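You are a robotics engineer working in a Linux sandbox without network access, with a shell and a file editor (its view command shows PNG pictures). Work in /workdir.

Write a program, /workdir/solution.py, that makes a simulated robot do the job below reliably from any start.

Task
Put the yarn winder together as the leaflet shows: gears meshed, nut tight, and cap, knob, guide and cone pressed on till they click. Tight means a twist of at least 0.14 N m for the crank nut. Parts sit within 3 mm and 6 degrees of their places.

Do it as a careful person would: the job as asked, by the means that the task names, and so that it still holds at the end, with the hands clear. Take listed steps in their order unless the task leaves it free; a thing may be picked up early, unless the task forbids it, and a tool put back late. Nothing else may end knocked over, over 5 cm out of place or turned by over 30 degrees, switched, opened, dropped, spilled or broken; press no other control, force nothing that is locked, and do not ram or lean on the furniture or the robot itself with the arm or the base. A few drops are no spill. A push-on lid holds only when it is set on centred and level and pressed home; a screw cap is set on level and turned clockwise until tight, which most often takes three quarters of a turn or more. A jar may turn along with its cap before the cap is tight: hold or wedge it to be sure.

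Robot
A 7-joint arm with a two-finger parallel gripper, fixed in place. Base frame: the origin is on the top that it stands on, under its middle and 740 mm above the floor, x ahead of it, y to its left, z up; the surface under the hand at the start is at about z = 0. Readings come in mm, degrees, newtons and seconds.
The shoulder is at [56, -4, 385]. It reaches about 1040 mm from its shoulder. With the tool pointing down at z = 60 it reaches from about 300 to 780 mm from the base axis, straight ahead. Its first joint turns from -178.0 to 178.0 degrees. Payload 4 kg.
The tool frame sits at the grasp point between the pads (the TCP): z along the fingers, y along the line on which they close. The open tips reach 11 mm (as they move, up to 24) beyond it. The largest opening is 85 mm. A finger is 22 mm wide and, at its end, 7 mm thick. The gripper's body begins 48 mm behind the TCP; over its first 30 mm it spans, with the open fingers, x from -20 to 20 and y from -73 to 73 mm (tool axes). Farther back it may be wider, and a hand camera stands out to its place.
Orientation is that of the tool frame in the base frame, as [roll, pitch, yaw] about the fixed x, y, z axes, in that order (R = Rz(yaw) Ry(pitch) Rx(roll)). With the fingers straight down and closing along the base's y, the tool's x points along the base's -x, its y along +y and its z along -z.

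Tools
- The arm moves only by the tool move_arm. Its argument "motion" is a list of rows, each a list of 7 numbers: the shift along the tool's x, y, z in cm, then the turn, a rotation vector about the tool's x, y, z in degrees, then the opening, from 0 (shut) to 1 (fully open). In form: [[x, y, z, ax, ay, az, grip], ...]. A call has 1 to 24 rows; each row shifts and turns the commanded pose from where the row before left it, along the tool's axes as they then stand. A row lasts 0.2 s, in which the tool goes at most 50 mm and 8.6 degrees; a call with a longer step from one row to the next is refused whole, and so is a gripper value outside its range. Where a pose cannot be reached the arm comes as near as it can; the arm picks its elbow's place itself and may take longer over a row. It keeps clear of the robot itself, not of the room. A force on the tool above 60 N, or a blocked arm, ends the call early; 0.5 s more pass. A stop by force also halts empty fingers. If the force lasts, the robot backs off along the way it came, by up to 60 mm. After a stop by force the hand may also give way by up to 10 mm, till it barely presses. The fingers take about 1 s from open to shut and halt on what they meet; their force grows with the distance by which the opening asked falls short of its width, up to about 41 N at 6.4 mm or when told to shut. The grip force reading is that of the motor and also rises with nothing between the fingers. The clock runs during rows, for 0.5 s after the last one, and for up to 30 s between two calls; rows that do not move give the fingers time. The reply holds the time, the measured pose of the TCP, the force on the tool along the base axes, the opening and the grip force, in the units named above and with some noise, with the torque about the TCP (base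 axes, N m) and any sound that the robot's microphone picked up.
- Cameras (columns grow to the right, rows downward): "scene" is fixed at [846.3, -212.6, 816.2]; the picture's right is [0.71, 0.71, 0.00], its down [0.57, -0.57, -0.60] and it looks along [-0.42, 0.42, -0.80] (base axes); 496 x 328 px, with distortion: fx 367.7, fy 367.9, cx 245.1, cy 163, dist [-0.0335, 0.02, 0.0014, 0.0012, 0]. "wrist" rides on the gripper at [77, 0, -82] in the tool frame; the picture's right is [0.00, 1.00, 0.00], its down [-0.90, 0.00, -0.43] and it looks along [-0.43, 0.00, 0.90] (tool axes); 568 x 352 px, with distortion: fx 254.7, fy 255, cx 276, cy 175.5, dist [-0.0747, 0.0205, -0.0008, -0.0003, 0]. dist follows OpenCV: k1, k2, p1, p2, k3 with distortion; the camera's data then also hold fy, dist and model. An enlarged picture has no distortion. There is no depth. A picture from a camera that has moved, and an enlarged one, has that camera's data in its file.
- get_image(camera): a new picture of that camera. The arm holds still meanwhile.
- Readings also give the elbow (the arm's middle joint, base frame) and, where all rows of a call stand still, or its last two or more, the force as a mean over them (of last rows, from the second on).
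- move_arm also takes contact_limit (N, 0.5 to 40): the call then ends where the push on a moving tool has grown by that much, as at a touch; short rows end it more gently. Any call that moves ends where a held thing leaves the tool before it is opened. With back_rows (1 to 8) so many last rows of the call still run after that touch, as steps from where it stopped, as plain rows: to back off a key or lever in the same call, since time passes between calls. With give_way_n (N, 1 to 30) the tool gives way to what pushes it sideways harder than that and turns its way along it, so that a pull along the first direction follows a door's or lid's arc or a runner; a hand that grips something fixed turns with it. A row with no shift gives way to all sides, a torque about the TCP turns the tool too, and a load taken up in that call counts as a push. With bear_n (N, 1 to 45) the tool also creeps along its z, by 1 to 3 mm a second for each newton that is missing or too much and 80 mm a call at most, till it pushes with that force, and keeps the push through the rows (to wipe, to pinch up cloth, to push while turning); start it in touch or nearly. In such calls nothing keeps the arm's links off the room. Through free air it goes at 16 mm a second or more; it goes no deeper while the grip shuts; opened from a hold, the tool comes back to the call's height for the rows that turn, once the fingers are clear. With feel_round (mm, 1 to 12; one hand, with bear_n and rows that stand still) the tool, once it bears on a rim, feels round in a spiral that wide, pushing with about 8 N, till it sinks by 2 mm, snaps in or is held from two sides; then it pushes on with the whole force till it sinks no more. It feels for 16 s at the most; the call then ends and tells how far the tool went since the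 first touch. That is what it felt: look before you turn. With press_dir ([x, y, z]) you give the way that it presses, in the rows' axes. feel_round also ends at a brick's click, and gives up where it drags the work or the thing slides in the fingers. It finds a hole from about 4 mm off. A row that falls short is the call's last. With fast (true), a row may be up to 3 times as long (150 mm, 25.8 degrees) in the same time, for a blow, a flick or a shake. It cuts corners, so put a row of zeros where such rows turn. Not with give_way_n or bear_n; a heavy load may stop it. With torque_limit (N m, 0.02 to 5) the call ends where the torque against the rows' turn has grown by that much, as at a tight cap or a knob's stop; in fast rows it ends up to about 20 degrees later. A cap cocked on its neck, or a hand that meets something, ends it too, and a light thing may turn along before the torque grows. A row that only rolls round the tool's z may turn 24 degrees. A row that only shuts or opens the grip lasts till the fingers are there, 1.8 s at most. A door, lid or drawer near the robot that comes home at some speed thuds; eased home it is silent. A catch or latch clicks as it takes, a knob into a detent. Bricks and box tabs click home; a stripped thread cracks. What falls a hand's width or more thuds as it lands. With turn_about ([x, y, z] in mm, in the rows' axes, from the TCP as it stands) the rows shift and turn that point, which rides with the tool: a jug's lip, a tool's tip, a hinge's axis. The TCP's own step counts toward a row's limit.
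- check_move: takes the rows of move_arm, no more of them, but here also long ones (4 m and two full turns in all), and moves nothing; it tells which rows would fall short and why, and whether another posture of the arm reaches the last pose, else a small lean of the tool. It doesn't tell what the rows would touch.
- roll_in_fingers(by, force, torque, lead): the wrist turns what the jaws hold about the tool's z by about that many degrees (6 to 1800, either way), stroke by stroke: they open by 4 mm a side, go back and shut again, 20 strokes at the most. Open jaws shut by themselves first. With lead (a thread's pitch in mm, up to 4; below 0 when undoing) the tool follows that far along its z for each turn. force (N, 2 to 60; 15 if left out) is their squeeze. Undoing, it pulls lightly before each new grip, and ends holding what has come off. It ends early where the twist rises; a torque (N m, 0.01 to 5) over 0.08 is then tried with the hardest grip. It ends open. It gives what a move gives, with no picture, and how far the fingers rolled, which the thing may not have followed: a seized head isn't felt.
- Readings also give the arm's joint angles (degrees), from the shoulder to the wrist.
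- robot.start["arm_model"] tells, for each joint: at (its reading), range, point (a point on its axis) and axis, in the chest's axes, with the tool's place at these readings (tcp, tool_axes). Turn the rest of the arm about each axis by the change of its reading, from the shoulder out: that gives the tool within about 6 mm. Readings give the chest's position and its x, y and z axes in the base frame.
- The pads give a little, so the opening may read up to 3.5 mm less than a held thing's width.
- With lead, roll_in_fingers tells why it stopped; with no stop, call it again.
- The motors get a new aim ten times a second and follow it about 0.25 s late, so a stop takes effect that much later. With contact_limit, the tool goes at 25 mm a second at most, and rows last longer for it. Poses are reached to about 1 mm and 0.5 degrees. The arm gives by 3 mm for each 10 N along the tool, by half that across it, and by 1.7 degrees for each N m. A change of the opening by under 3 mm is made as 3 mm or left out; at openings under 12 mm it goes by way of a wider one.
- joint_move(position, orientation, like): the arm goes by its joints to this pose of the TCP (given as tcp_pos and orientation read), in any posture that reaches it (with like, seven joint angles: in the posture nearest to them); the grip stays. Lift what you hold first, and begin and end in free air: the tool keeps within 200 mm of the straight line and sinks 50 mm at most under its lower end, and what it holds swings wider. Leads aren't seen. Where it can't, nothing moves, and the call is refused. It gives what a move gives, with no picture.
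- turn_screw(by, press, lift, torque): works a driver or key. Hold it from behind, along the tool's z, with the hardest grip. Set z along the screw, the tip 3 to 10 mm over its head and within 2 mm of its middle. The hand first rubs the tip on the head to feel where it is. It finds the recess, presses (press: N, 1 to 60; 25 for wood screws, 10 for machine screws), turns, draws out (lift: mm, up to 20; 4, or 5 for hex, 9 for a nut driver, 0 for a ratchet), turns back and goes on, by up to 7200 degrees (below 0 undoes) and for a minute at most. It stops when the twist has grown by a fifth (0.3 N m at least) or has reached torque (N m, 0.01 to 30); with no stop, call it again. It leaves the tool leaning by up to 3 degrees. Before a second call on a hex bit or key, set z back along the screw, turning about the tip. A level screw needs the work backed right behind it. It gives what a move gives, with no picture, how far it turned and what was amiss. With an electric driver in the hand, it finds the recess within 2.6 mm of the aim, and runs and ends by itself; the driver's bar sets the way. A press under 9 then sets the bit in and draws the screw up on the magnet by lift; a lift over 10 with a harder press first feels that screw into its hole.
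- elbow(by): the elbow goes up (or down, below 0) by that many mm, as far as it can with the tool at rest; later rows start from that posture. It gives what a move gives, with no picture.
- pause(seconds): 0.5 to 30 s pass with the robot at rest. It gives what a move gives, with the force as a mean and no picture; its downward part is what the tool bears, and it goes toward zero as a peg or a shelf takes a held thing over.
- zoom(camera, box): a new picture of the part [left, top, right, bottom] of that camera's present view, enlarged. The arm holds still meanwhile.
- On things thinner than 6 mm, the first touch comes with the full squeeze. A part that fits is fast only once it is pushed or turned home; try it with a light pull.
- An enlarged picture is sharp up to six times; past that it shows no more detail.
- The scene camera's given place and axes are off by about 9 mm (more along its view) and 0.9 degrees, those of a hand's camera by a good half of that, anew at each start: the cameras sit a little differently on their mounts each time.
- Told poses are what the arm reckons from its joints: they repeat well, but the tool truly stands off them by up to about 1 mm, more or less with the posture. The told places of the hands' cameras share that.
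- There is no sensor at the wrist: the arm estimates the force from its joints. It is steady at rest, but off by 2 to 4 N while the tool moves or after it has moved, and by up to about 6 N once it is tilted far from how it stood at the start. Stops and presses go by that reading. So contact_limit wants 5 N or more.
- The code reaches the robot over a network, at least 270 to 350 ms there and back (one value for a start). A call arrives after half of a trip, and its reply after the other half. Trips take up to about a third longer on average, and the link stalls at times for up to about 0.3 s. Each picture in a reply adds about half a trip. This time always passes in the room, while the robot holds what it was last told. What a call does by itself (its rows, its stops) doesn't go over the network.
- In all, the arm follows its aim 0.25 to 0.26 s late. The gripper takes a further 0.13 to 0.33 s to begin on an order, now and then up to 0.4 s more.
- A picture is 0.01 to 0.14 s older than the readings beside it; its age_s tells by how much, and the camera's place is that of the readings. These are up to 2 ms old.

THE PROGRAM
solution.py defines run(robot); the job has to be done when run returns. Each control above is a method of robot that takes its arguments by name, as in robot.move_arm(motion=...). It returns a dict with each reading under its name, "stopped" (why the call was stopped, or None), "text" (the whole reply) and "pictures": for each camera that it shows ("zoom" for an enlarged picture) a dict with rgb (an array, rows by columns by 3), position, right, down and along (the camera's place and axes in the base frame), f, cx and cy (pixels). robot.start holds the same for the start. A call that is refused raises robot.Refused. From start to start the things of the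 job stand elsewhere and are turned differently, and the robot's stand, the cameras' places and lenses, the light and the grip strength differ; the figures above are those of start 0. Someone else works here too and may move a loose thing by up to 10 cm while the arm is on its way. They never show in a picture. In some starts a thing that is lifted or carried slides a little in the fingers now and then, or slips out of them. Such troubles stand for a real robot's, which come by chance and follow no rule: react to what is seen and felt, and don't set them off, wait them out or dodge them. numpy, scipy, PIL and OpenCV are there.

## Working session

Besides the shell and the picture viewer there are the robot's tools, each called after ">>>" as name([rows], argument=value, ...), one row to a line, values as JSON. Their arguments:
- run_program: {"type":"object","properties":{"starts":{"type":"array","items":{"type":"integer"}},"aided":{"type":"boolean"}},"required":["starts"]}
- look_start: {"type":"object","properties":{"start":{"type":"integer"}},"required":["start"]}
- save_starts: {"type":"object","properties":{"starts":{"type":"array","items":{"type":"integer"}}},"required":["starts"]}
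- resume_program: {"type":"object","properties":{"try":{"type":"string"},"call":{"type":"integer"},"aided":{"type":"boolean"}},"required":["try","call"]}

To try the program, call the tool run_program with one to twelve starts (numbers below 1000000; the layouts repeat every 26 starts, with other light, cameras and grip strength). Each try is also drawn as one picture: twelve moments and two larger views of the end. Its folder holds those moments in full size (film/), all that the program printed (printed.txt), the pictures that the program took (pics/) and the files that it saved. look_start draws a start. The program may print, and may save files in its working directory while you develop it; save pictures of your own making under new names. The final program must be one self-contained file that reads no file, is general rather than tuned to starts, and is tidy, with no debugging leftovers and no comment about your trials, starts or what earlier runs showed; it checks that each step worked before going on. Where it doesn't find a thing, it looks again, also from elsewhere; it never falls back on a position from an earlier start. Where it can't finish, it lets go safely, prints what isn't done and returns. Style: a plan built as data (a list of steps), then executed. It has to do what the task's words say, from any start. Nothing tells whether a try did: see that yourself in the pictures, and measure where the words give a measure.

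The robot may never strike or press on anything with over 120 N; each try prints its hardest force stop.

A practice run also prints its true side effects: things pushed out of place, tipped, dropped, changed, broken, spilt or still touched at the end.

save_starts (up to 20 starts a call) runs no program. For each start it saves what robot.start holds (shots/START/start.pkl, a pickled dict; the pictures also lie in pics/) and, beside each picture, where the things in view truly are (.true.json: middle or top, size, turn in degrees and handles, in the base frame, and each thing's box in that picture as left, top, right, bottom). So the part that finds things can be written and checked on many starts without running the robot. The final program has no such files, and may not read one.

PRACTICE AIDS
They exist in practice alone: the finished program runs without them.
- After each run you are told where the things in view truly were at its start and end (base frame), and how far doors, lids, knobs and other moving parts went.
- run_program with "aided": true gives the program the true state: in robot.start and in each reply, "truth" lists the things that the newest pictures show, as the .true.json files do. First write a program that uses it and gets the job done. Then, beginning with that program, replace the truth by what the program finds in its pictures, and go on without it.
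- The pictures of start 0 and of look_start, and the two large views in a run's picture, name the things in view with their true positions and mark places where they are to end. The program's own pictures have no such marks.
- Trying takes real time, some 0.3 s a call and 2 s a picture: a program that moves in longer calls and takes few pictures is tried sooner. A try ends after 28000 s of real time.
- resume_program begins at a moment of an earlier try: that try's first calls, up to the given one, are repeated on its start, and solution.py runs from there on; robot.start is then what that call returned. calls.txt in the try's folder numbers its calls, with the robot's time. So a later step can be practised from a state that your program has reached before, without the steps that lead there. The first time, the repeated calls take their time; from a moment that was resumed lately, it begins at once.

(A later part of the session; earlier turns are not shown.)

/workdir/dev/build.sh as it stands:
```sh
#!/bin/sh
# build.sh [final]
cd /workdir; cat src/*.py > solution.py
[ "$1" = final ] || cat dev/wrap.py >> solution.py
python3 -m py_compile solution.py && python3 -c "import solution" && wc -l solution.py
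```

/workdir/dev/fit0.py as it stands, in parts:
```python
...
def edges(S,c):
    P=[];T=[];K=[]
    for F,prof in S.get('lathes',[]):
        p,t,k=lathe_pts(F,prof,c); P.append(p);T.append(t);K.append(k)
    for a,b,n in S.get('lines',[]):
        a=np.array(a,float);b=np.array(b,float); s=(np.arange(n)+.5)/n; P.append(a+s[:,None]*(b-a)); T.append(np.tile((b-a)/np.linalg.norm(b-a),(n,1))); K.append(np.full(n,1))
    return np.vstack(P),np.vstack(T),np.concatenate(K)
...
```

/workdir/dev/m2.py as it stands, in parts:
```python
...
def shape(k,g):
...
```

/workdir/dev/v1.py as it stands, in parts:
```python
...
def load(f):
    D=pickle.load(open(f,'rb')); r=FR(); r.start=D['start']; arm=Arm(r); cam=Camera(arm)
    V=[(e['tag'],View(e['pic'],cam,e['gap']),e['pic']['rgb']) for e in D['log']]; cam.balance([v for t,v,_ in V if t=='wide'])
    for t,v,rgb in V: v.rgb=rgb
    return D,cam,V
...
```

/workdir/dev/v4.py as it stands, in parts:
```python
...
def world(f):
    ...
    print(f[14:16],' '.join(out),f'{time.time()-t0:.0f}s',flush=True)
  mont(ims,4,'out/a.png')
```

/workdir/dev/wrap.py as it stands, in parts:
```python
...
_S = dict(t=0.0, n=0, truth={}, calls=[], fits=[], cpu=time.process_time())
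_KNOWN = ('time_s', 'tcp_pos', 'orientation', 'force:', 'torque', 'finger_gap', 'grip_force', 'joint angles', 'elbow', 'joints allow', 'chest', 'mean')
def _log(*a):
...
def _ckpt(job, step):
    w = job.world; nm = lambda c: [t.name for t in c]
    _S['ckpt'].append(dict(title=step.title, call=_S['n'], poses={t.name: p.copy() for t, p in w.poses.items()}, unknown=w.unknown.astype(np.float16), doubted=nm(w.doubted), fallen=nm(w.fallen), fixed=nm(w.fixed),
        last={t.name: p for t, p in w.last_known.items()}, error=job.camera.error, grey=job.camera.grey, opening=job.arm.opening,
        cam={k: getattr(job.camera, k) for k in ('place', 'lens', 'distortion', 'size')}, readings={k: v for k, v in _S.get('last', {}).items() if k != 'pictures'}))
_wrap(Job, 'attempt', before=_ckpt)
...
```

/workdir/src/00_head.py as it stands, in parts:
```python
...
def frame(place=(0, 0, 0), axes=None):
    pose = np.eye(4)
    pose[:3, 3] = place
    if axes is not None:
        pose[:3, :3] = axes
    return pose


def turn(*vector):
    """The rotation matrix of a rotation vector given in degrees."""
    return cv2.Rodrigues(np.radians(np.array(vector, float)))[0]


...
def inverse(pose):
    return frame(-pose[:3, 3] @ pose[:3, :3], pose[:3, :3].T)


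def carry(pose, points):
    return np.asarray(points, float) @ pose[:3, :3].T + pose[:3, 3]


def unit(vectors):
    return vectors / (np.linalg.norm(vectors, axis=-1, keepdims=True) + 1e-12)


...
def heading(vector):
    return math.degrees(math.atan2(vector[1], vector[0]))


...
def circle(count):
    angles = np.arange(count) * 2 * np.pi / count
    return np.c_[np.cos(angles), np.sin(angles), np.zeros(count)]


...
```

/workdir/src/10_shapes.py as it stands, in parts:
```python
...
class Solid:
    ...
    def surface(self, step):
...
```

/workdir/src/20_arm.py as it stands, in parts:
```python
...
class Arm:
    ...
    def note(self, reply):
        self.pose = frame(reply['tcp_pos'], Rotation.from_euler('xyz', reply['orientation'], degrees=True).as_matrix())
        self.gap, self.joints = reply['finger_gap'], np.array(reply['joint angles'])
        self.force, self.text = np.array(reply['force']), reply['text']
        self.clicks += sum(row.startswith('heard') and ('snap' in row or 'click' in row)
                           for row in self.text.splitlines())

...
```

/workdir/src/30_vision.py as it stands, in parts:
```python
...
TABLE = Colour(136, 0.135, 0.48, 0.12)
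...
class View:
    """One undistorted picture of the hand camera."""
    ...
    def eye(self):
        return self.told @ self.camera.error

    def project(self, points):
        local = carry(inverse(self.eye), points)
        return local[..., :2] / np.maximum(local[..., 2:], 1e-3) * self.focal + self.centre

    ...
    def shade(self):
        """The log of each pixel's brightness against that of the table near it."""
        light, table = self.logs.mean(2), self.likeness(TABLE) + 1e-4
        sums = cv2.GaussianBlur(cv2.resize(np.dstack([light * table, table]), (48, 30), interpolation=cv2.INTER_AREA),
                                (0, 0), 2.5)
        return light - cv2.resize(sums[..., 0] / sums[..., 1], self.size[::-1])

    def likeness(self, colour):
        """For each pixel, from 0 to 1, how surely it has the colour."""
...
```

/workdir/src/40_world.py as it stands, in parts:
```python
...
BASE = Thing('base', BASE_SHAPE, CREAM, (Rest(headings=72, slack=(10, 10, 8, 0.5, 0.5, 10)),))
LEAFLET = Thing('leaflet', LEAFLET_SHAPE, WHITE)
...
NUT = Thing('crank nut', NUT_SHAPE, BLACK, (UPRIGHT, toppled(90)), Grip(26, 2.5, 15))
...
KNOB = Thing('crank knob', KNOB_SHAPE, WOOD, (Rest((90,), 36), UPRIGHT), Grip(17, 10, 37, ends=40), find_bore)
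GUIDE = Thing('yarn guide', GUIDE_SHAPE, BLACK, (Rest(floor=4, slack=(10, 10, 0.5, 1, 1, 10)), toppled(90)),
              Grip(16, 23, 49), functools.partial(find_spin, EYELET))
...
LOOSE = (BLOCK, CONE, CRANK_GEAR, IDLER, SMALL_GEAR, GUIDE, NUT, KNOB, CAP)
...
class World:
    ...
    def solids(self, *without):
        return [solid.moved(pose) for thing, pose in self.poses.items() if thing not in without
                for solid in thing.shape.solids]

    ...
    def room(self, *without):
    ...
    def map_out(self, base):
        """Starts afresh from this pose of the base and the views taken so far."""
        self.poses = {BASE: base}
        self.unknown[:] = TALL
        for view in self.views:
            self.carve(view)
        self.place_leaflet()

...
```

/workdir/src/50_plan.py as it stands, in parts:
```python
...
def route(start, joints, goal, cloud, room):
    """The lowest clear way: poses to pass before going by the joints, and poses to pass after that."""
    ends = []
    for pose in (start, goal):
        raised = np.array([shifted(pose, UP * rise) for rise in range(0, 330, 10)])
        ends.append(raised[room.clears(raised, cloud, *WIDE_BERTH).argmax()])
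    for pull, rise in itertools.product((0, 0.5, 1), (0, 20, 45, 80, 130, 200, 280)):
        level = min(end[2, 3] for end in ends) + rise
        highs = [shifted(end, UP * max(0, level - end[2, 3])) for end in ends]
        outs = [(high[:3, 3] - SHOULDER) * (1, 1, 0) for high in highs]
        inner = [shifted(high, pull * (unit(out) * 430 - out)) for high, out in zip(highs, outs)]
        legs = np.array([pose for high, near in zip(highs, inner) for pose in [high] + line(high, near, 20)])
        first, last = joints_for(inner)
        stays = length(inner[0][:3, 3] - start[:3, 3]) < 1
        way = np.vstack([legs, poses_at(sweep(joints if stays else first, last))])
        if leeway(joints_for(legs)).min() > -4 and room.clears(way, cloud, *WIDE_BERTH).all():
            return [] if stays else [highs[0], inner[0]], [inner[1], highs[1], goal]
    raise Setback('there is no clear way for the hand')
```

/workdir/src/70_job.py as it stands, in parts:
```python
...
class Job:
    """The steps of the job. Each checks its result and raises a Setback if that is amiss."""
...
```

>>> run_program(starts=[1], aided=true)

```text
start 1: the program ran to its end; ended at 27 s after 10 calls; force stops 0; side effects: none; picture: runs/016_start1/film.png
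truly, at the start (base frame, mm): small gear middle [408.0, 135.0, 27.0], turned -89.0 degrees; idler gear middle [320.0, 216.0, 12.0], turned -25.0 degrees; crank gear middle [504.0, 344.0, 13.0], turned 101.0 degrees; crank nut middle [911.0, 195.0, 8.0], turned -126.0 degrees; crank knob middle [776.0, -31.0, 9.0], turned 85.0 degrees; yarn guide middle [801.0, 264.0, 69.0], turned -6.0 degrees; winding cone middle [604.0, 126.0, 38.0], turned -49.0 degrees; peg block middle [752.0, 269.0, 17.0], turned -6.0 degrees; leaflet middle [480.0, 507.0, 133.0], turned 0.0 degrees
truly, at the end (base frame, mm): small gear middle [408.0, 135.0, 27.0], turned -89.0 degrees; idler gear middle [320.0, 216.0, 12.0], turned -25.0 degrees; crank gear middle [504.0, 344.0, 13.0], turned 101.0 degrees; crank nut middle [911.0, 195.0, 8.0], turned -126.0 degrees; crank knob middle [776.0, -31.0, 9.0], turned 85.0 degrees; yarn guide middle [801.0, 264.0, 69.0], turned -6.0 degrees; winding cone middle [604.0, 126.0, 38.0], turned -49.0 degrees
[   0.0 #0] ===== survey the table cpu 0
[   2.1 #1]     move_ 7  [472.9 118.6 399.8] tilt 0 F [ 0.6 -1.7  1.7] g 0.0  
[   4.6 #2]     joint 0  [402.4 217.5 435. ] tilt 4 F [ 0.6 -0.6 -0.6] g 0.0 [ 15  17 -28  83  11  85 152] 
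[   7.1 #3]     joint 0  [297.6 283.7 500.6] tilt 0 F [-0.8 -1.3 -0.4] g 0.0 [ 48   8  -2  81   0  91 160] 
[  10.8 #5]     joint 0  [429.8   0.1 499.7] tilt 0 F [ 0.9 -1.4  1.3] g 0.0 [  1   8   2  81   0  92 161] 
[  13.3 #7]     joint 0  [ 394.6 -157.5  500. ] tilt 0 F [-0.5  0.4  1.1] g 0.0 [-24   7   1  81   0  91 161] 
[  15.5 #8]     joint 0  [ 297.7 -284.   499.8] tilt 0 F [-0.5  0.   1.7] g 0.0 [-49   8   1  81   0  92 161] 
[  15.5 #9] recognise base [ 682.2 -213.7    7.8] s=0.02 sup=-65 at [ 754.5 -229.5   27. ] tilt 0.0 
[  15.5 #9] recognise base [581.  241.8   7.8] s=0.48 sup=150 at [510.9 246.2  37.9] tilt 0.1 
[  15.5 #9] recognise base [454.7 258.2   7.8] s=0.46 sup=124 at [518.1 256.   23.1] tilt 0.0 
[  15.5 #9] recognise base [572.7 477.5   7.8] s=0.29 sup=28 at [610.6 536.2  30.2] tilt 0.1 
[  15.5 #9] recognise base [ 688.9 -215.7    7.8] s=0.00 sup=-113 at [ 775.9 -295.8   28. ] tilt 0.0 
[  15.5 #9] ===== calibrate the camera cpu 7
calibrate the camera: there is no clear way for the hand
calibrate the camera: there is no clear way for the hand
calibrate the camera: there is no clear way for the hand
calibrate the camera: there is no clear way for the hand
calibrate the camera: there is no clear way for the hand
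calibrate the camera: there is no clear way for the hand
Not done: calibrate the camera, find the parts, put on the small gear, mesh the idler gear, mesh the crank gear, put on the nut, tighten the nut, press on the cap, press on the knob, press in the guide, press on the cone
[  15.5 #9] ===== stand clear cpu 10
[  26.7 #10]     move_ 2  [ 298.1 -283.8  499.7] tilt 0 F [-0.2  0.3  1.6] g 0.0  
[  26.7 #10] END cpu 10
```

```bash
cd /workdir; cat runs/016_start1/printed.txt | cut -c1-250 | head -230
```

```text
[   0.0 #0] ===== survey the table cpu 0
[   2.1 #1]     move_ 7  [472.9 118.6 399.8] tilt 0 F [ 0.6 -1.7  1.7] g 0.0  
[   4.6 #2]     joint 0  [402.4 217.5 435. ] tilt 4 F [ 0.6 -0.6 -0.6] g 0.0 [ 15  17 -28  83  11  85 152] 
[   7.1 #3]     joint 0  [297.6 283.7 500.6] tilt 0 F [-0.8 -1.3 -0.4] g 0.0 [ 48   8  -2  81   0  91 160] 
[  10.8 #5]     joint 0  [429.8   0.1 499.7] tilt 0 F [ 0.9 -1.4  1.3] g 0.0 [  1   8   2  81   0  92 161] 
[  13.3 #7]     joint 0  [ 394.6 -157.5  500. ] tilt 0 F [-0.5  0.4  1.1] g 0.0 [-24   7   1  81   0  91 161] 
[  15.5 #8]     joint 0  [ 297.7 -284.   499.8] tilt 0 F [-0.5  0.   1.7] g 0.0 [-49   8   1  81   0  92 161] 
[  15.5 #9] recognise base [ 682.2 -213.7    7.8] s=0.02 sup=-65 at [ 754.5 -229.5   27. ] tilt 0.0 
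[  15.5 #9] recognise base [581.  241.8   7.8] s=0.48 sup=150 at [510.9 246.2  37.9] tilt 0.1 
[  15.5 #9] recognise base [454.7 258.2   7.8] s=0.46 sup=124 at [518.1 256.   23.1] tilt 0.0 
[  15.5 #9] recognise base [572.7 477.5   7.8] s=0.29 sup=28 at [610.6 536.2  30.2] tilt 0.1 
[  15.5 #9] recognise base [ 688.9 -215.7    7.8] s=0.00 sup=-113 at [ 775.9 -295.8   28. ] tilt 0.0 
[  15.5 #9] ===== calibrate the camera cpu 7
calibrate the camera: there is no clear way for the hand
calibrate the camera: there is no clear way for the hand
calibrate the camera: there is no clear way for the hand
calibrate the camera: there is no clear way for the hand
calibrate the camera: there is no clear way for the hand
calibrate the camera: there is no clear way for the hand
Not done: calibrate the camera, find the parts, put on the small gear, mesh the idler gear, mesh the crank gear, put on the nut, tighten the nut, press on the cap, press on the knob, press in the guide, press on the cone
[  15.5 #9] ===== stand clear cpu 10
[  26.7 #10]     move_ 2  [ 298.1 -283.8  499.7] tilt 0 F [-0.2  0.3  1.6] g 0.0  
[  26.7 #10] END cpu 10
```

```bash
cd /workdir && cat > dev/o.py <<'EOF'
# offline access to a run's log
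import sys,pickle,glob,time; sys.path.insert(0,'dev')
exec(''.join(open(f).read() for f in sorted(glob.glob('src/*.py'))))
from fit0 import grid as mont
np.set_printoptions(precision=2,suppress=True,linewidth=200)
BY={t.name:t for t in (*LOOSE,BASE,LEAFLET)}
class FR:
    class Refused(Exception): pass
def log(t): return pickle.load(open(glob.glob(f'runs/{t}*/log.pkl')[0],'rb'))
def job_at(D,title,nth=0):
    r=FR(); r.start=D['start']; J=Job(r); C=[c for c in D['ckpt'] if title in c['title']][nth]; w=J.world
    if C['readings']: J.arm.note(C['readings'])
    J.camera.error,J.camera.grey=C['error'],C['grey']; w.poses={BY[n]:p for n,p in C['poses'].items()}; w.unknown=C['unknown'].astype(np.float32)
    for k in ('doubted','fallen','fixed'): setattr(w,k,{BY[n] for n in C[k]})
    return J
def calls(D): return [c for c in D['calls'] if not isinstance(c[2],str)]
def view(D,J,n):
    C=calls(D); n0=D['ckpt'][0]['call']; gap=[c[2]['finger_gap'] for c in C[:n-n0] if 'finger_gap' in c[2]]
    p=C[n-1-n0][2]['pictures']['zoom']; v=View(p,J.camera,gap[-1] if gap else 0); v.rgb=p['rgb']; return v
def overlay(v,items,sc=1):
    im=cv2.resize(v.rgb,None,fx=sc,fy=sc,interpolation=cv2.INTER_CUBIC)[:,:,::-1].copy()
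    for th,pose in items:
        if pose is None: continue
        P,_,O=th.shape.edges(carry(inverse(pose),v.eye[:3,3])) if th.shape.forms else (th.shape.solids[0].surface(20),0,np.ones((999,3)))
        for u,o in zip(v.project(carry(pose,P)),O): cv2.circle(im,tuple(np.round(((u+.5)*sc-.5)*8).astype(int).clip(-99999,99999).tolist()),9,(0,255,0) if o.any() else (255,0,255),-1,cv2.LINE_AA,3)
    return im
def hmap(room):
    h=room.heights; return cv2.applyColorMap(np.uint8(np.clip(np.where(h<0,0,np.sqrt(np.maximum(h,0))*8+30),0,255)),cv2.COLORMAP_TURBO)[50:790,160:960][::-1,::-1].copy()
def fits(D,lo=0,hi=1e9,name='',cols=5,out='out/a.png',size=300):
    J=job_at(D,'',-1); ims=[]
    for n,nm,pose,score,err in D['fits']:
        if lo<=n<=hi and name in nm:
            J.camera.error=err; im=overlay(view(D,J,n),[(BY[nm],pose)]); im=cv2.resize(im[:,im.shape[1]//2-im.shape[0]//2:][:,:im.shape[0]],(size,size),interpolation=cv2.INTER_AREA)
            cv2.putText(im,f'{n} {nm.split()[-1]} {score:.2f}',(4,size-8),0,.55,(0,255,255),2); ims.append(im)
    mont(ims,cols,out); print(len(ims))
EOF
cat > /tmp/a.py <<'EOF'
exec(open('dev/o.py').read())
D=log('016'); J=job_at(D,'calib'); print({t.name:p[:3,3] for t,p in J.world.poses.items()})
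cv2.imwrite('out/a.png',np.hstack([hmap(J.world.room()),cv2.resize(np.vstack([view(D,J,n).rgb[:,:,::-1] for n in (4,6,9)]),(400,740))]))
EOF
OMP_NUM_THREADS=1 python3 /tmp/a.py
```

```text
{'base': array([521.18, 246.31,   9.87]), 'leaflet': array([480.53, 418.93,   0.  ])}
```

View /workdir/out/a.png

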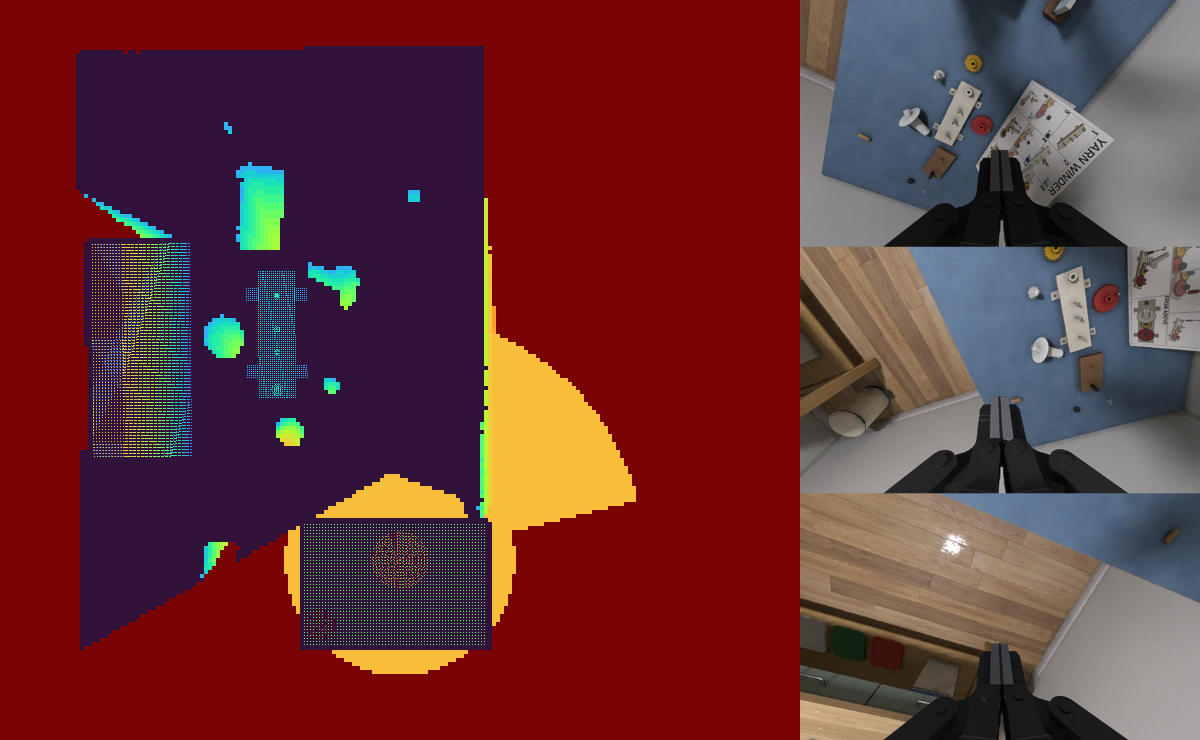

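```bash
cd /workdir && cat > /tmp/e.py <<'EOF'
import sys; sys.path.insert(0,'dev'); from ed import *
sub('P','unit(out) * 430 - out','unit(out) * 360 - out')
sub('W','self.poses = {BASE: base}','self.poses = {BASE: frame(base[:3, 3] * (1, 1, 0), turn(0, 0, heading(base[:3, 0])))}')
EOF
python3 /tmp/e.py; dev/build.sh
```

```text
1808 solution.py
```

>>> run_program(starts=[1], aided=true)

```text
start 1: the program ran to its end; ended at 848 s after 538 calls; force stops 0; side effects: none; picture: runs/017_start1/film.png
truly, at the start (base frame, mm): small gear middle [408.0, 135.0, 27.0], turned -89.0 degrees; idler gear middle [320.0, 216.0, 12.0], turned -25.0 degrees; crank gear middle [504.0, 344.0, 13.0], turned 101.0 degrees; crank nut middle [911.0, 195.0, 8.0], turned -126.0 degrees; crank knob middle [776.0, -31.0, 9.0], turned 85.0 degrees; yarn guide middle [801.0, 264.0, 69.0], turned -6.0 degrees; winding cone middle [604.0, 126.0, 38.0], turned -49.0 degrees; peg block middle [752.0, 269.0, 17.0], turned -6.0 degrees; leaflet middle [480.0, 507.0, 133.0], turned 0.0 degrees
truly, at the end (base frame, mm): small gear middle [408.0, 135.0, 27.0], turned -89.0 degrees; idler gear middle [320.0, 216.0, 12.0], turned -25.0 degrees; crank gear middle [504.0, 344.0, 13.0], turned 101.0 degrees; crank nut middle [911.0, 195.0, 8.0], turned -126.0 degrees; axle cap middle [624.0, 92.0, 8.0], turned 52.0 degrees; crank knob middle [776.0, -31.0, 9.0], turned 85.0 degrees; yarn guide middle [801.0, 264.0, 69.0], turned -6.0 degrees; winding cone middle [604.0, 126.0, 38.0], turned -49.0 degrees; peg block middle [752.0, 269.0, 17.0], turned -6.0 degrees
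495.6 286.6   7.5] none
[ 805.9 #510] recognise crank nut [229.1 634.3   7.5] none
[ 805.9 #510] look for crank nut [215.5 245.2  28. ] 340
[ 811.8 #511]     joint 0  [215.9 319.5 262.3] tilt 15 F [-0.2 -0.9  0.1] g 0.0 [ 68  26  -2 104   7  64  18] 
[ 813.2 #512]     move_ 3  [215.  319.9 263.3] tilt 15 F [ 1.6 -1.8  1.2] g 0.0  
[ 813.2 #514] recognise crank nut [89.4 98.1  7.5] none
[ 813.2 #515] recognise crank nut [  79.6 -122.9    7.5] s=0.10 sup=-11 at [  66.  -132.     7.5] tilt 0.0 err [-845.  -327.    -0.5] ttilt 0
[ 813.2 #515] look for crank nut [303.3  33.1  28. ] 340
[ 818.0 #516]     joint 0  [337.2 191.7 262.4] tilt 15 F [ 0.4 -0.8  1.3] g 0.0 [ 35  25  -2 106   3  64   7] 
[ 820.3 #517]     joint 0  [378.4  33.1 262.7] tilt 15 F [ 0.6 -1.6  0.4] g 0.0 [  4  23   0 109  -2  63  -4] 
[ 821.8 #518]     move_ 3  [377.5  33.3 262.8] tilt 15 F [ 0.1 -0.3 -0.1] g 0.0  
[ 821.8 #520] recognise crank nut [63.4 91.6  7.5] none
[ 821.8 #521] recognise crank nut [ 92.6 -51.4   7.5] none
[ 821.8 #521] look for crank nut [515.5 -54.8  28. ] 340
[ 826.6 #522]     joint 0  [379.3  28.  218.3] tilt 30 F [-0.3 -1.9  0.4] g 0.0 [ 26  32   0 114  27  59  10] 
[ 829.1 #523]     joint 0  [424.5 103.6 193.9] tilt 45 F [-0.2 -1.3  0.7] g 0.0 [ 48  40  -1 118  55  56  25] 
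[ 830.5 #524]     move_ 3  [424.9 102.1 194.6] tilt 45 F [ 0.  -0.9 -0.6] g 0.0  
[ 830.5 #526] recognise crank nut [ 459.9 -152.2    7.5] none
[ 830.5 #527] recognise crank nut [762.1 -15.7   7.5] none
[ 830.5 #527] look for crank nut [727.6  33.1  28. ] 340
[ 837.7 #528]     joint 0  [491.8  76.1 181.1] tilt 19 F [-0.5 -0.6  0.2] g 0.0 [ 22  39   1  99  21  52 -56] 
[ 842.9 #529]     joint 0  [663.6  -3.6 262.4] tilt 15 F [ 0.5 -1.8  0. ] g 0.0 [  -3   38    3   81  -14   49 -136] 
[ 844.2 #530]     move_ 3  [662.8  -4.8 263.5] tilt 15 F [ 1.8 -1.4  0.9] g 0.0  
[ 844.2 #532] recognise crank nut [511.9 205.3   7.5] none
[ 844.2 #533] recognise crank nut [476.1 205.3   7.5] none
[ 844.2 #534] recognise axle cap [627.   89.    7.5] s=0.77 sup=15 at [624.5  92.4   7.5] tilt 0.0 err [ 0.5  0.4 -0.5] ttilt 0
find the parts: the crank nut is nowhere to be seen
Not done: find the parts, put on the small gear, mesh the idler gear, mesh the crank gear, put on the nut, tighten the nut, press on the cap, press on the knob, press in the guide, press on the cone
[ 844.2 #534] ===== stand clear cpu 97
[ 847.9 #535]     move_ 2  [662.7  -4.8 263.6] tilt 15 F [ 1.7 -1.4  1. ] g 0.0  
[ 847.9 #535] END cpu 97
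```

```bash
cd /workdir; cat runs/017_start1/printed.txt | cut -c1-220 | head -170
```

```text
[   0.0 #0] ===== survey the table cpu 0
[   2.1 #1]     move_ 7  [474.  118.5 399.8] tilt 0 F [-0.4 -1.8  1.6] g 0.0  
[   4.6 #2]     joint 0  [403.  217.4 435.1] tilt 4 F [ 0.4 -0.8 -0.7] g 0.0 [ 15  17 -27  83  11  85 152] 
[   7.1 #3]     joint 0  [297.9 283.8 500.8] tilt 0 F [ 0.8  0.8 -0.2] g 0.0 [ 48   8  -2  81   0  92 160] 
[  10.8 #5]     joint 0  [430.4  -0.2 500. ] tilt 0 F [ 0.1 -0.3  1.2] g 0.0 [  3   8   4  81   0  91 161] 
[  13.2 #7]     joint 0  [ 394.6 -157.4  499.6] tilt 0 F [0.4 0.8 0.9] g 0.0 [-21   7   5  81  -1  91 161] 
[  15.5 #8]     joint 0  [ 297.5 -284.1  499.6] tilt 0 F [-0.3 -0.4  1.7] g 0.0 [-48   8   2  81   0  92 161] 
[  15.5 #9] recognise base [ 682.7 -213.7    7.8] s=0.02 sup=-63 at [ 754.7 -230.    27.3] tilt 0.0 
[  15.5 #9] recognise base [581.5 241.8   7.8] s=0.50 sup=158 at [510.9 246.1  38. ] tilt 0.1 
[  15.5 #9] recognise base [455.  258.3   7.8] s=0.47 sup=129 at [517.9 256.1  22.7] tilt 0.1 
[  15.5 #9] recognise base [573.  477.6   7.8] s=0.28 sup=27 at [615.2 535.3  29.8] tilt 0.0 
[  15.5 #9] recognise base [ 688.7 -215.7    7.8] s=0.00 sup=-113 at [ 822.9 -299.9   28. ] tilt 0.0 
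[  15.5 #9] ===== calibrate the camera cpu 7
[  25.8 #10]     joint 0  [477.  -75.8 488. ] tilt 7 F [0.1 0.6 0.6] g 0.0 [ -6  11   1  80   4  84 142] 
[  28.8 #11]     joint 0  [470.6 244.  482.3] tilt 15 F [-0.1 -0.4  0.6] g 0.0 [ 35  13  -2  79  10  76 121] 
[  32.0 #12]     move_ 12  [471.  243.3 202.1] tilt 15 F [1.3 1.  0.4] g 0.0  
[  32.0 #13] recognise base [510.9 246.1  28. ] s=0.53 sup=169 at [511.1 248.5  37.3] tilt 0.2 
[  38.8 #16]     joint 0  [524.6 252.2 195.3] tilt 7 F [-0.7 -0.7  2. ] g 0.0 [34 43  3 84  6 55 58] 
[  42.7 #17]     joint 0  [544.  267.7 201.7] tilt 15 F [-1.2 -2.5 -0.9] g 0.0 [29 55  0 58  0 82  1] 
[  44.1 #18]     move_ 3  [545.3 265.8 202.2] tilt 15 F [ 0.9 -2.3 -1.3] g 0.0  
[  44.1 #19] recognise base [510.9 246.1  28. ] s=0.55 sup=173 at [522.5 246.3  38.6] tilt 0.2 
[  53.7 #22]     joint 0  [513.7 206.2 202.6] tilt 15 F [ 0.  -1.2  2.4] g 0.0 [  17   36    2   99  -23   43 -108] 
[  55.1 #23]     move_ 3  [513.  205.9 201.2] tilt 15 F [ 0.6 -0.7  2.3] g 0.0  
[  55.1 #24] recognise base [510.9 246.1  28. ] s=0.57 sup=186 at [512.1 240.2  38.3] tilt 0.1 
[  55.1 #26] calib [-3.7 -4.  10.9] [-0.38, 0.18, 0.22] base [525.7 245.2   0.1] 0.14 [7.59, 14.09, 8.88]
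[  55.1 #26] ===== find the parts cpu 15
[  55.1 #28] recognise peg block [734.2 275.6  10. ] s=0.83 sup=27 at [749.4 268.7  16.5] tilt 0.0 err [-2.6 -0.3 -0.5] ttilt 0
[  55.1 #29] recognise winding cone [614.9 157.7  34.4] s=0.63 sup=88 at [604.5 126.9  38.3] tilt 90.3 err [0.5 0.9 0.3] ttilt 88
[  55.1 #30] recognise crank gear [506.6 341.    5. ] s=0.53 sup=50 at [504.  344.7  13. ] tilt 0.0 err [0.  0.7 0. ] ttilt 0
[  55.1 #31] recognise idler gear [322.4 218.9   5. ] s=0.57 sup=50 at [320.8 216.4  12. ] tilt 0.1 err [ 0.8  0.4 -0. ] ttilt 0
[  55.1 #32] recognise small gear [1078.2  388.2    5. ] s=0.15 sup=-9 at [1084.2  405.5   27. ] tilt 0.0 err [676.2 270.5  -0. ] ttilt 0
[  55.1 #33] recognise small gear [137.3 636.8   5. ] s=0.00 sup=-33 at [116.2 668.5  27. ] tilt 0.0 err [-291.8  533.5   -0. ] ttilt 0
[  55.1 #34] recognise yarn guide [798.7 263.6  69.4] s=0.32 sup=15 at [791.8 260.7  69.4] tilt 0.6 err [-9.2 -3.3  0.4] ttilt 0
[  55.1 #34] look for small gear [410.3 134.7   5. ] 340
[  70.7 #35]     joint 0  [410.4  60.  239.7] tilt 15 F [-1.1 -0.4  1.4] g 0.0 [ -4  21  -1 119 -22  43 -70] 
[  72.1 #36]     move_ 3  [410.6  60.2 239.8] tilt 15 F [-0.4 -0.2  0.4] g 0.0  
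[  72.1 #38] recognise small gear [410.3 139.5   5. ] s=0.58 sup=55 at [408.1 135.9  27.1] tilt 0.1 err [0.1 0.9 0.1] ttilt 0
[  72.1 #39] recognise crank nut [-92.6 452.3   7.5] none
[  72.1 #40] recognise crank nut [628.9 205.3   7.5] none
[  72.1 #41] recognise crank knob [ 76.9 249.4   8.5] s=0.21 sup=-1 at [ 83.7 237.9   8.5] tilt 90.0 err [-692.3  268.9   -0.5] ttilt 90
[  72.1 #42] recognise crank knob [ 83.4 350.5   8.5] s=0.34 sup=7 at [ 71.  348.4   8.5] tilt 90.0 err [-705.   379.4   -0.5] ttilt 90
[  72.1 #42] look for crank nut [914.9 195.6   7.5] 340
[  80.1 #43]     joint 0  [595.4  93.2 190.8] tilt 12 F [-0.2 -0.7  1.1] g 0.0 [ 17  42   1  88  15  48 -83] 
[  83.0 #44]     joint 0  [770.7 278.7 188.8] tilt 45 F [-0.9  0.8 -0.6] g 0.0 [ 37  64   2  56  52  52 -97] 
[  84.4 #45]     move_ 3  [771.  279.2 190.6] tilt 45 F [-0.2 -1.5  1.8] g 0.0  
[  84.4 #47] recognise crank nut [589.9  68.8   7.5] s=0.21 sup=4 at [586.8  61.8   7.5] tilt 0.0 err [-324.2 -133.2   -0.5] ttilt 0
[  84.4 #48] recognise crank nut [914.9 195.6   7.5] none
[  84.4 #49] recognise axle cap [629.5  94.    7.5] s=0.57 sup=15 at [625.1  90.8   7.5] tilt 0.0 err [ 1.1 -1.2 -0.5] ttilt 0
[  84.4 #49] look for crank nut [914.9 198.8   7.5] 340
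[  88.8 #50]     move_ 3  [771.1 278.9 210.7] tilt 45 F [1.8 0.6 1.6] g 0.0  
[  91.7 #51]     joint 0  [756.9 202.1 168.4] tilt 21 F [-0.2 -0.4  0.4] g 0.0 [  22   58    2   62   13   44 -117] 
[  94.5 #52]     joint 0  [800.5 132.  215.3] tilt 30 F [-1.1 -0.8  0.3] g 0.0 [   5   53    1   67  -23   35 -139] 
[  95.9 #53]     move_ 3  [799.5 132.7 215. ] tilt 30 F [-0.7  0.7  0. ] g 0.0  
[  95.9 #55] recognise crank nut [788.1 621.3   7.5] none
[  95.9 #56] recognise crank nut [749.1 621.3   7.5] none
[  95.9 #56] look for crank nut [417.6 146.8   7.5] 340
[ 100.7 #57]     joint 0  [623.6  92.1 230.2] tilt 19 F [-1.4 -0.1  1.3] g 0.0 [   2   37    1   93  -23   39 -105] 
[ 103.4 #58]     joint 0  [417.5  72.  242. ] tilt 15 F [ 1.  -0.1  2.1] g 0.0 [ -1  21   1 118 -22  44 -72] 
[ 104.8 #59]     move_ 3  [417.9  72.6 242.1] tilt 15 F [-0.1  0.5  1.2] g 0.0  
[ 104.8 #61] recognise crank nut [570.4 208.6   7.5] none
[ 104.8 #62] recognise crank nut [ 63.4 400.3   7.5] none
[ 104.8 #62] look for crank nut [515.5 245.2  28. ] 340
[ 110.6 #63]     joint 0  [488.7 181.  248.3] tilt 8 F [-0.8 -1.5  2.1] g 0.0 [ 19  35   0  90  -5  62 -23] 
[ 114.0 #64]     joint 0  [519.1 318.9 262.8] tilt 15 F [ 0.7 -1.1  0.4] g 0.0 [40 48 -2 62 13 80 25] 
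[ 115.5 #65]     move_ 3  [519.  319.3 262.9] tilt 15 F [ 0.2 -0.9  1.9] g 0.0  
[ 115.5 #67] recognise crank nut [567.1  98.1   7.5] none
[ 115.5 #68] recognise crank nut [417.6 143.6   7.5] none
[ 115.5 #68] look for crank nut [815.5 245.2  28. ] 340
[ 123.2 #69]     joint 0  [743.1 252.1 263.6] tilt 15 F [-0.3 -0.3  0.3] g 0.0 [ 22  55  -2  46   8  65 115] 
[ 124.6 #70]     move_ 3  [744.3 252.5 262.8] tilt 15 F [-0.6  0.4  0.6] g 0.0  
[ 124.6 #72] recognise crank nut [1074.1  546.6    7.5] none
[ 124.6 #73] recognise crank nut [1070.9  605.1    7.5] none
[ 124.6 #74] recognise axle cap [627.   96.5   7.5] s=0.52 sup=12 at [625.7  91.9   7.5] tilt 0.0 err [ 1.7 -0.1 -0.5] ttilt 0
[ 124.6 #74] look for crank nut [727.6 457.3  28. ] 340
[ 130.9 #75]     joint 0  [612.5 390.7 235.6] tilt 30 F [-0.3 -0.3  1.7] g 0.0 [ 35  41  -2  87  13  22 163] 
[ 132.4 #76]     move_ 3  [612.8 390.6 235.5] tilt 30 F [-0.4 -0.2  1.7] g 0.0  
[ 132.4 #78] recognise crank nut [921.4 192.3   7.5] none
[ 132.4 #78] look for crank nut [515.5 545.2  28. ] 340
[ 136.4 #79]     move_ 7  [612.  391.4 365.3] tilt 30 F [-0.5 -0.9  0.3] g 0.0  
[ 139.6 #80]     joint 0  [401.5 484.  305.4] tilt 29 F [-0.4 -0.4  2.1] g 0.0 [ 65  38  -7  79  38  62 118] 
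[ 142.8 #81]     joint 0  [214.9 533.7 365.4] tilt 60 F [-1.4  0.   0.2] g 0.0 [102  42   1  81  58  82  75] 
[ 145.4 #82]     move_ 9  [216.4 533.7 164.5] tilt 60 F [0.  0.6 0. ] g 0.0  
[ 145.4 #84] recognise yarn guide [798.7 263.6  69.4] s=0.42 sup=27 at [833.  255.   69.8] tilt 0.1 err [32.  -9.   0.8] ttilt 0
[ 145.4 #85] recognise crank nut [648.4  85.1   7.5] none
[ 145.4 #86] recognise crank nut [612.6 283.3   7.5] none
[ 145.4 #87] recognise axle cap [612.   96.5   7.5] none
[ 145.4 #87] look for crank nut [303.3 457.3  28. ] 340
[ 151.3 #88]     move_ 7  [216.7 533.7 294.6] tilt 60 F [-0.3  0.6 -0.7] g 0.0  
[ 154.4 #89]     joint 0  [231.  464.6 294.2] tilt 15 F [0.7 1.1 0.3] g 0.0 [77 29 -3 92 19 58 50] 
[ 156.1 #90]     move_ 4  [231.5 463.9 264. ] tilt 15 F [0.5 0.2 0.7] g 0.0  
[ 156.1 #92] recognise crank nut [ 466.4 -158.7    7.5] s=0.10 sup=-8 at [ 471.6 -175.1    7.5] tilt 0.0 err [-439.4 -370.1   -0.5] ttilt 0
[ 156.1 #93] recognise crank nut [ 212.9 -152.2    7.5] none
[ 156.1 #93] look for crank nut [215.5 245.2  28. ] 340
[ 161.0 #94]     joint 0  [215.3 319.5 263.1] tilt 15 F [-0.7 -0.6  2. ] g 0.0 [ 68  26  -1 103   6  65  17] 
[ 162.4 #95]     move_ 3  [215.3 319.6 262.8] tilt 15 F [-0.5 -0.7  1.9] g 0.0  
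[ 162.4 #97] recognise crank nut [ 495.6 -161.9    7.5] s=0.16 sup=-5 at [ 502.1 -188.     7.5] tilt 0.0 err [-408.9 -383.    -0.5] ttilt 0
[ 162.4 #98] recognise crank nut [ 82.9 150.1   7.5] s=0.08 sup=-12 at [ 68.4 149.    7.5] tilt 0.0 err [-842.6  -46.    -0.5] ttilt 0
[ 162.4 #98] look for crank nut [303.3  33.1  28. ] 340
[ 167.3 #99]     joint 0  [336.7 191.6 262.2] tilt 15 F [ 0.4  0.5 -0.6] g 0.0 [ 35  25  -2 106   3  64   6] 
[ 169.6 #100]     joint 0  [377.6  32.8 262.7] tilt 15 F [ 0.9 -0.6  1.8] g 0.0 [  5  23   0 109  -2  63  -3] 
[ 171.1 #101]     move_ 3  [377.6  33.2 262.7] tilt 15 F [ 1.  -0.6  1.8] g 0.0  
[ 171.1 #103] recognise crank nut [ 92.6 -51.4   7.5] none
[ 171.1 #104] recognise crank nut [-92.6 423.1   7.5] none
[ 171.1 #104] look for crank nut [515.5 -54.8  28. ] 340
[ 175.7 #105]     joint 0  [378.4  27.2 218. ] tilt 31 F [0.  0.  0.2] g 0.0 [ 26  32   0 114  27  59  11] 
[ 178.2 #106]     joint 0  [423.7 102.7 193.5] tilt 45 F [ 0.2 -0.6  1.5] g 0.0 [ 48  40  -1 118  56  55  24] 
[ 179.7 #107]     move_ 3  [424.9 102.9 195. ] tilt 45 F [-0.1 -1.2  1.9] g 0.0  
[ 179.7 #109] recognise crank nut [ 531.4 -165.2    7.5] s=0.20 sup=-2 at [ 530.2 -175.9    7.5] tilt 0.0 err [-380.8 -370.9   -0.5] ttilt 0
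[ 179.7 #110] recognise crank nut [758.9 -25.4   7.5] none
[ 179.7 #110] look for crank nut [727.6  33.1  28. ] 340
[ 187.2 #111]     joint 0  [491.2  76.4 181.2] tilt 19 F [-0.1 -1.5  0.6] g 0.0 [ 22  39   0  99  22  52 -56] 
[ 192.3 #112]     joint 0  [663.2  -4.3 262.7] tilt 15 F [ 0.3 -0.3  0.8] g 0.0 [  -4   38    2   81  -13   49 -137] 
[ 193.7 #113]     move_ 3  [663.2  -4.1 262.6] tilt 15 F [ 0.4 -0.3  0.9] g 0.0  
[ 193.7 #115] recognise yarn guide [798.7 263.6  69.4] s=0.28 sup=9 at [797.8 259.3  69.5] tilt 0.5 err [-3.2 -4.7  0.5] ttilt 0
[ 193.7 #116] recognise yarn guide [700.2 273.8  69.5] none
[ 193.7 #117] recognise crank nut [827.1 299.6   7.5] none
[ 193.7 #118] recognise crank nut [515.1 205.3   7.5] none
[ 193.7 #119] recognise axle cap [627.   86.5   7.5] s=0.75 sup=15 at [624.7  92.4   7.5] tilt 0.0 err [ 0.7  0.4 -0.5] ttilt 0
find the parts: the crank nut is nowhere to be seen
[ 193.7 #121] recognise yarn guide [801.4 262.4  38.5] s=0.40 sup=26 at [801.8 265.5  69.5] tilt 0.2 err [0.8 1.5 0.5] ttilt 0
[ 193.7 #122] recognise crank nut [804.4 218.3   7.5] none
[ 193.7 #123] recognise crank nut [479.4 205.3   7.5] none
[ 193.7 #123] look for crank nut [596.4 130.6   7.5] 340
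[ 207.5 #124]     joint 0  [559.4  94.2 219.2] tilt 15 F [ 0.  -0.2  0.1] g 0.0 [ 19  35   1  98  20  43 -27] 
[ 214.0 #125]     joint 0  [480.2 193.  215.2] tilt 30 F [-1.4  0.9 -0.7] g 0.0 [ 44  31   0 115  53  37  82] 
[ 215.4 #126]     move_ 3  [480.  193.2 215.8] tilt 30 F [-0.2  0.8  1.2] g 0.0  
[ 215.4 #128] recognise crank nut [ 560.6 -165.2    7.5] s=0.08 sup=-13 at [ 569.7 -181.1    7.5] tilt 0.0 err [-341.3 -376.1   -0.5] ttilt 0
[ 215.4 #129] recognise crank nut [599.6 117.6   7.5] none
[ 215.4 #129] look for crank nut [596.4 107.8   7.5] 340
[ 221.7 #130]     joint 0  [590.3 108.2 218.8] tilt 20 F [ 0.2 -0.2 -0.3] g 0.0 [23 45  0 78 22 64 26] 
[ 225.6 #131]     joint 0  [661.1  70.2 242.7] tilt 15 F [ 0.3 -0.4 -0.5] g 0.0 [  3  59   2  42  -9  92 -31] 
[ 227.0 #132]     move_ 3  [660.4  71.3 241.7] tilt 15 F [-0.8 -0.5  1.4] g 0.0  
[ 227.0 #134] recognise crank nut [82.9 72.1  7.5] none
[ 227.0 #135] recognise crank nut [115.4   7.1   7.5] none
[ 227.0 #135] look for crank nut [417.6 146.8   7.5] 340
[ 233.0 #136]     joint 0  [454.9 211.4 243. ] tilt 15 F [-0.2 -1.7  0.6] g 0.0 [32 38 -1 86  8 70 23] 
[ 234.4 #137]     move_ 3  [455.1 211.1 241.8] tilt 15 F [ 0.  -1.1 -0.4] g 0.0  
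[ 234.4 #139] recognise crank nut [  4.9 179.3   7.5] s=0.07 sup=-13 at [ -5.8 166.7   7.5] tilt 0.0 err [-916.8  -28.3   -0.5] ttilt 0
[ 234.4 #140] recognise crank nut [ 37.4 -90.4   7.5] s=0.18 sup=-3 at [ 40.1 -96.2   7.5] tilt 0.0 err [-870.9 -291.2   -0.5] ttilt 0
[ 234.4 #140] look for crank nut [515.5 245.2  28. ] 340
[ 245.1 #141]     joint 0  [479.  180.6 262.8] tilt 15 F [ 0.4 -0.7  0.7] g 0.0 [  17   23    1  110  -18   38 -123] 
[ 246.5 #142]     move_ 3  [477.9 180.4 262.6] tilt 15 F [-0.2 -1.3  0.7] g 0.0  
[ 246.5 #144] recognise crank nut [674.4 273.6   7.5] none
[ 246.5 #145] recognise crank nut [677.6 306.1   7.5] none
[ 246.5 #145] look for crank nut [815.5 245.2  28. ] 340
[ 251.4 #146]     joint 0  [561.8 215.6 210.3] tilt 15 F [ 0.7 -0.7  1.4] g 0.0 [  32   40    3   89   17   47 -115] 
[ 254.3 #147]     joint 0  [671.9 328.4 209.6] tilt 45 F [1.6 0.7 1.4] g 0.0 [  46   57    0   68   55   57 -109] 
[ 255.8 #148]     move_ 3  [671.8 328.1 209.9] tilt 45 F [0.5 0.6 0.5] g 0.0  
[ 255.8 #150] recognise crank nut [ 801.1 -165.2    7.5] none
[ 255.8 #151] recognise crank nut [778.4  -9.2   7.5] none
[ 255.8 #151] look for crank nut [727.6 457.3  28. ] 340
[ 260.7 #152]     joint 0  [638.5 251.8 129.4] tilt 18 F [ 0.2 -0.5  1.7] g 0.0 [ 33  60   1  62  20  60 -97] 
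[ 263.4 #153]     joint 0  [640.4 267.1 116.8] tilt 13 F [-0.3 -2.3 -1.1] g 0.0 [ 19  64   0  56 -14  64 -86] 
[ 266.2 #154]     joint 0  [728.1 275.7 194.6] tilt 45 F [-0.7 -1.2 -0.2] g 0.0 [  5  67   0  49 -49  69 -74] 
[ 267.7 #155]     move_ 3  [727.3 275.3 193.6] tilt 45 F [-1.5 -1.3 -1.6] g 0.0  
[ 267.7 #157] recognise crank nut [719.9 621.3   7.5] none
[ 267.7 #158] recognise crank nut [791.4 627.8   7.5] none
[ 267.7 #158] look for crank nut [515.5 545.2  28. ] 340
[ 272.6 #159]     move_ 9  [560.  206.2 194.9] tilt 45 F [-2.1 -1.1  0.3] g 0.0  
[ 275.5 #160]     joint 0  [328.5 316.4 172.4] tilt 26 F [ 1.3 -2.  -0.1] g 0.0 [ 32  43  -4  97 -20  58 -10] 
[ 278.4 #161]     joint 0  [231.6 328.7 200.2] tilt 23 F [ 0.6 -1.3  1. ] g 0.0 [68 38 -4 99 14 65 27] 
[ 278.4 #161] REFUSED joint_move was refused: it found no way there; nothing moved
[ 282.8 #162]     move_ 16  [143.9 439.4 298.1] tilt 45 F [ 0.9  0.2 -0.1] g 0.0  
[ 284.6 #163]     move_ 5  [160.2 522.9 298.6] tilt 45 F [0.5 0.6 0. ] g 0.0  
[ 284.6 #165] recognise yarn guide [774.  274.6  38.5] none
[ 284.6 #166] recognise yarn guide [561.1 140.7  38.5] none
[ 284.6 #167] recognise crank nut [859.6 247.6   7.5] s=0.08 sup=-10 at [877.1 242.2   7.5] tilt 0.0 err [-33.9  47.2  -0.5] ttilt 0
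[ 284.6 #168] recognise crank nut [619.1  98.1   7.5] none
[ 284.6 #168] look for crank nut [303.3 457.3  28. ] 340
[ 290.6 #169]     joint 0  [230.8 464.9 263.4] tilt 15 F [ 0.6 -0.1  0.5] g 0.0 [77 31 -2 94 20 53 49] 
```

```bash
cd /workdir && cat > /tmp/a.py <<'EOF'
exec(open('dev/o.py').read())
D=log('017'); J=job_at(D,'stand'); ims=[]
for n,th in ((46,NUT),(48,NUT),(54,NUT),(78,NUT),(71,NUT),(34,GUIDE),(84,GUIDE),(42,KNOB)):
    v=view(D,J,n); l=v.likeness(th.colour); t=v.likeness(TABLE)
    f=[f for f in D['fits'] if f[0]==n]
    ims+= [overlay(v,[(BY[x[1]],x[2]) for x in f]),np.uint8(np.dstack([t,l,l])*255)]
    p=v.project(np.array([911.5,195.5,15.])).astype(int)
    if th is NUT and 0<p[0]<v.size[1] and 0<p[1]<v.size[0]: print(n,p,v.rgb[p[1],p[0]+ (0 if n in(46,54,71) else 25)],v.size,v.shade[p[1],p[0]+ (0 if n in(46,54,71) else 25)],(v.chroma-J.camera.grey)[p[1],p[0]+ (0 if n in(46,54,71) else 25)])
mont([cv2.resize(i,(426,264),interpolation=cv2.INTER_AREA) for i in ims],4,'out/a.png')
EOF
OMP_NUM_THREADS=1 python3 /tmp/a.py
```

```text
46 [280 130] [2 2 3] (351, 568) -1.9744284 [-0.02  0.12]
48 [299 173] [42 41 44] (351, 568) -0.14423227 [-0.    0.06]
54 [275 131] [0 0 1] (351, 568) -1.569504 [-0.01  0.08]
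78 [282 177] [42 40 43] (351, 568) 0.10422397 [0.01 0.05]
71 [287 182] [0 0 0] (351, 568) -1.4009473 [0.   0.08]
```

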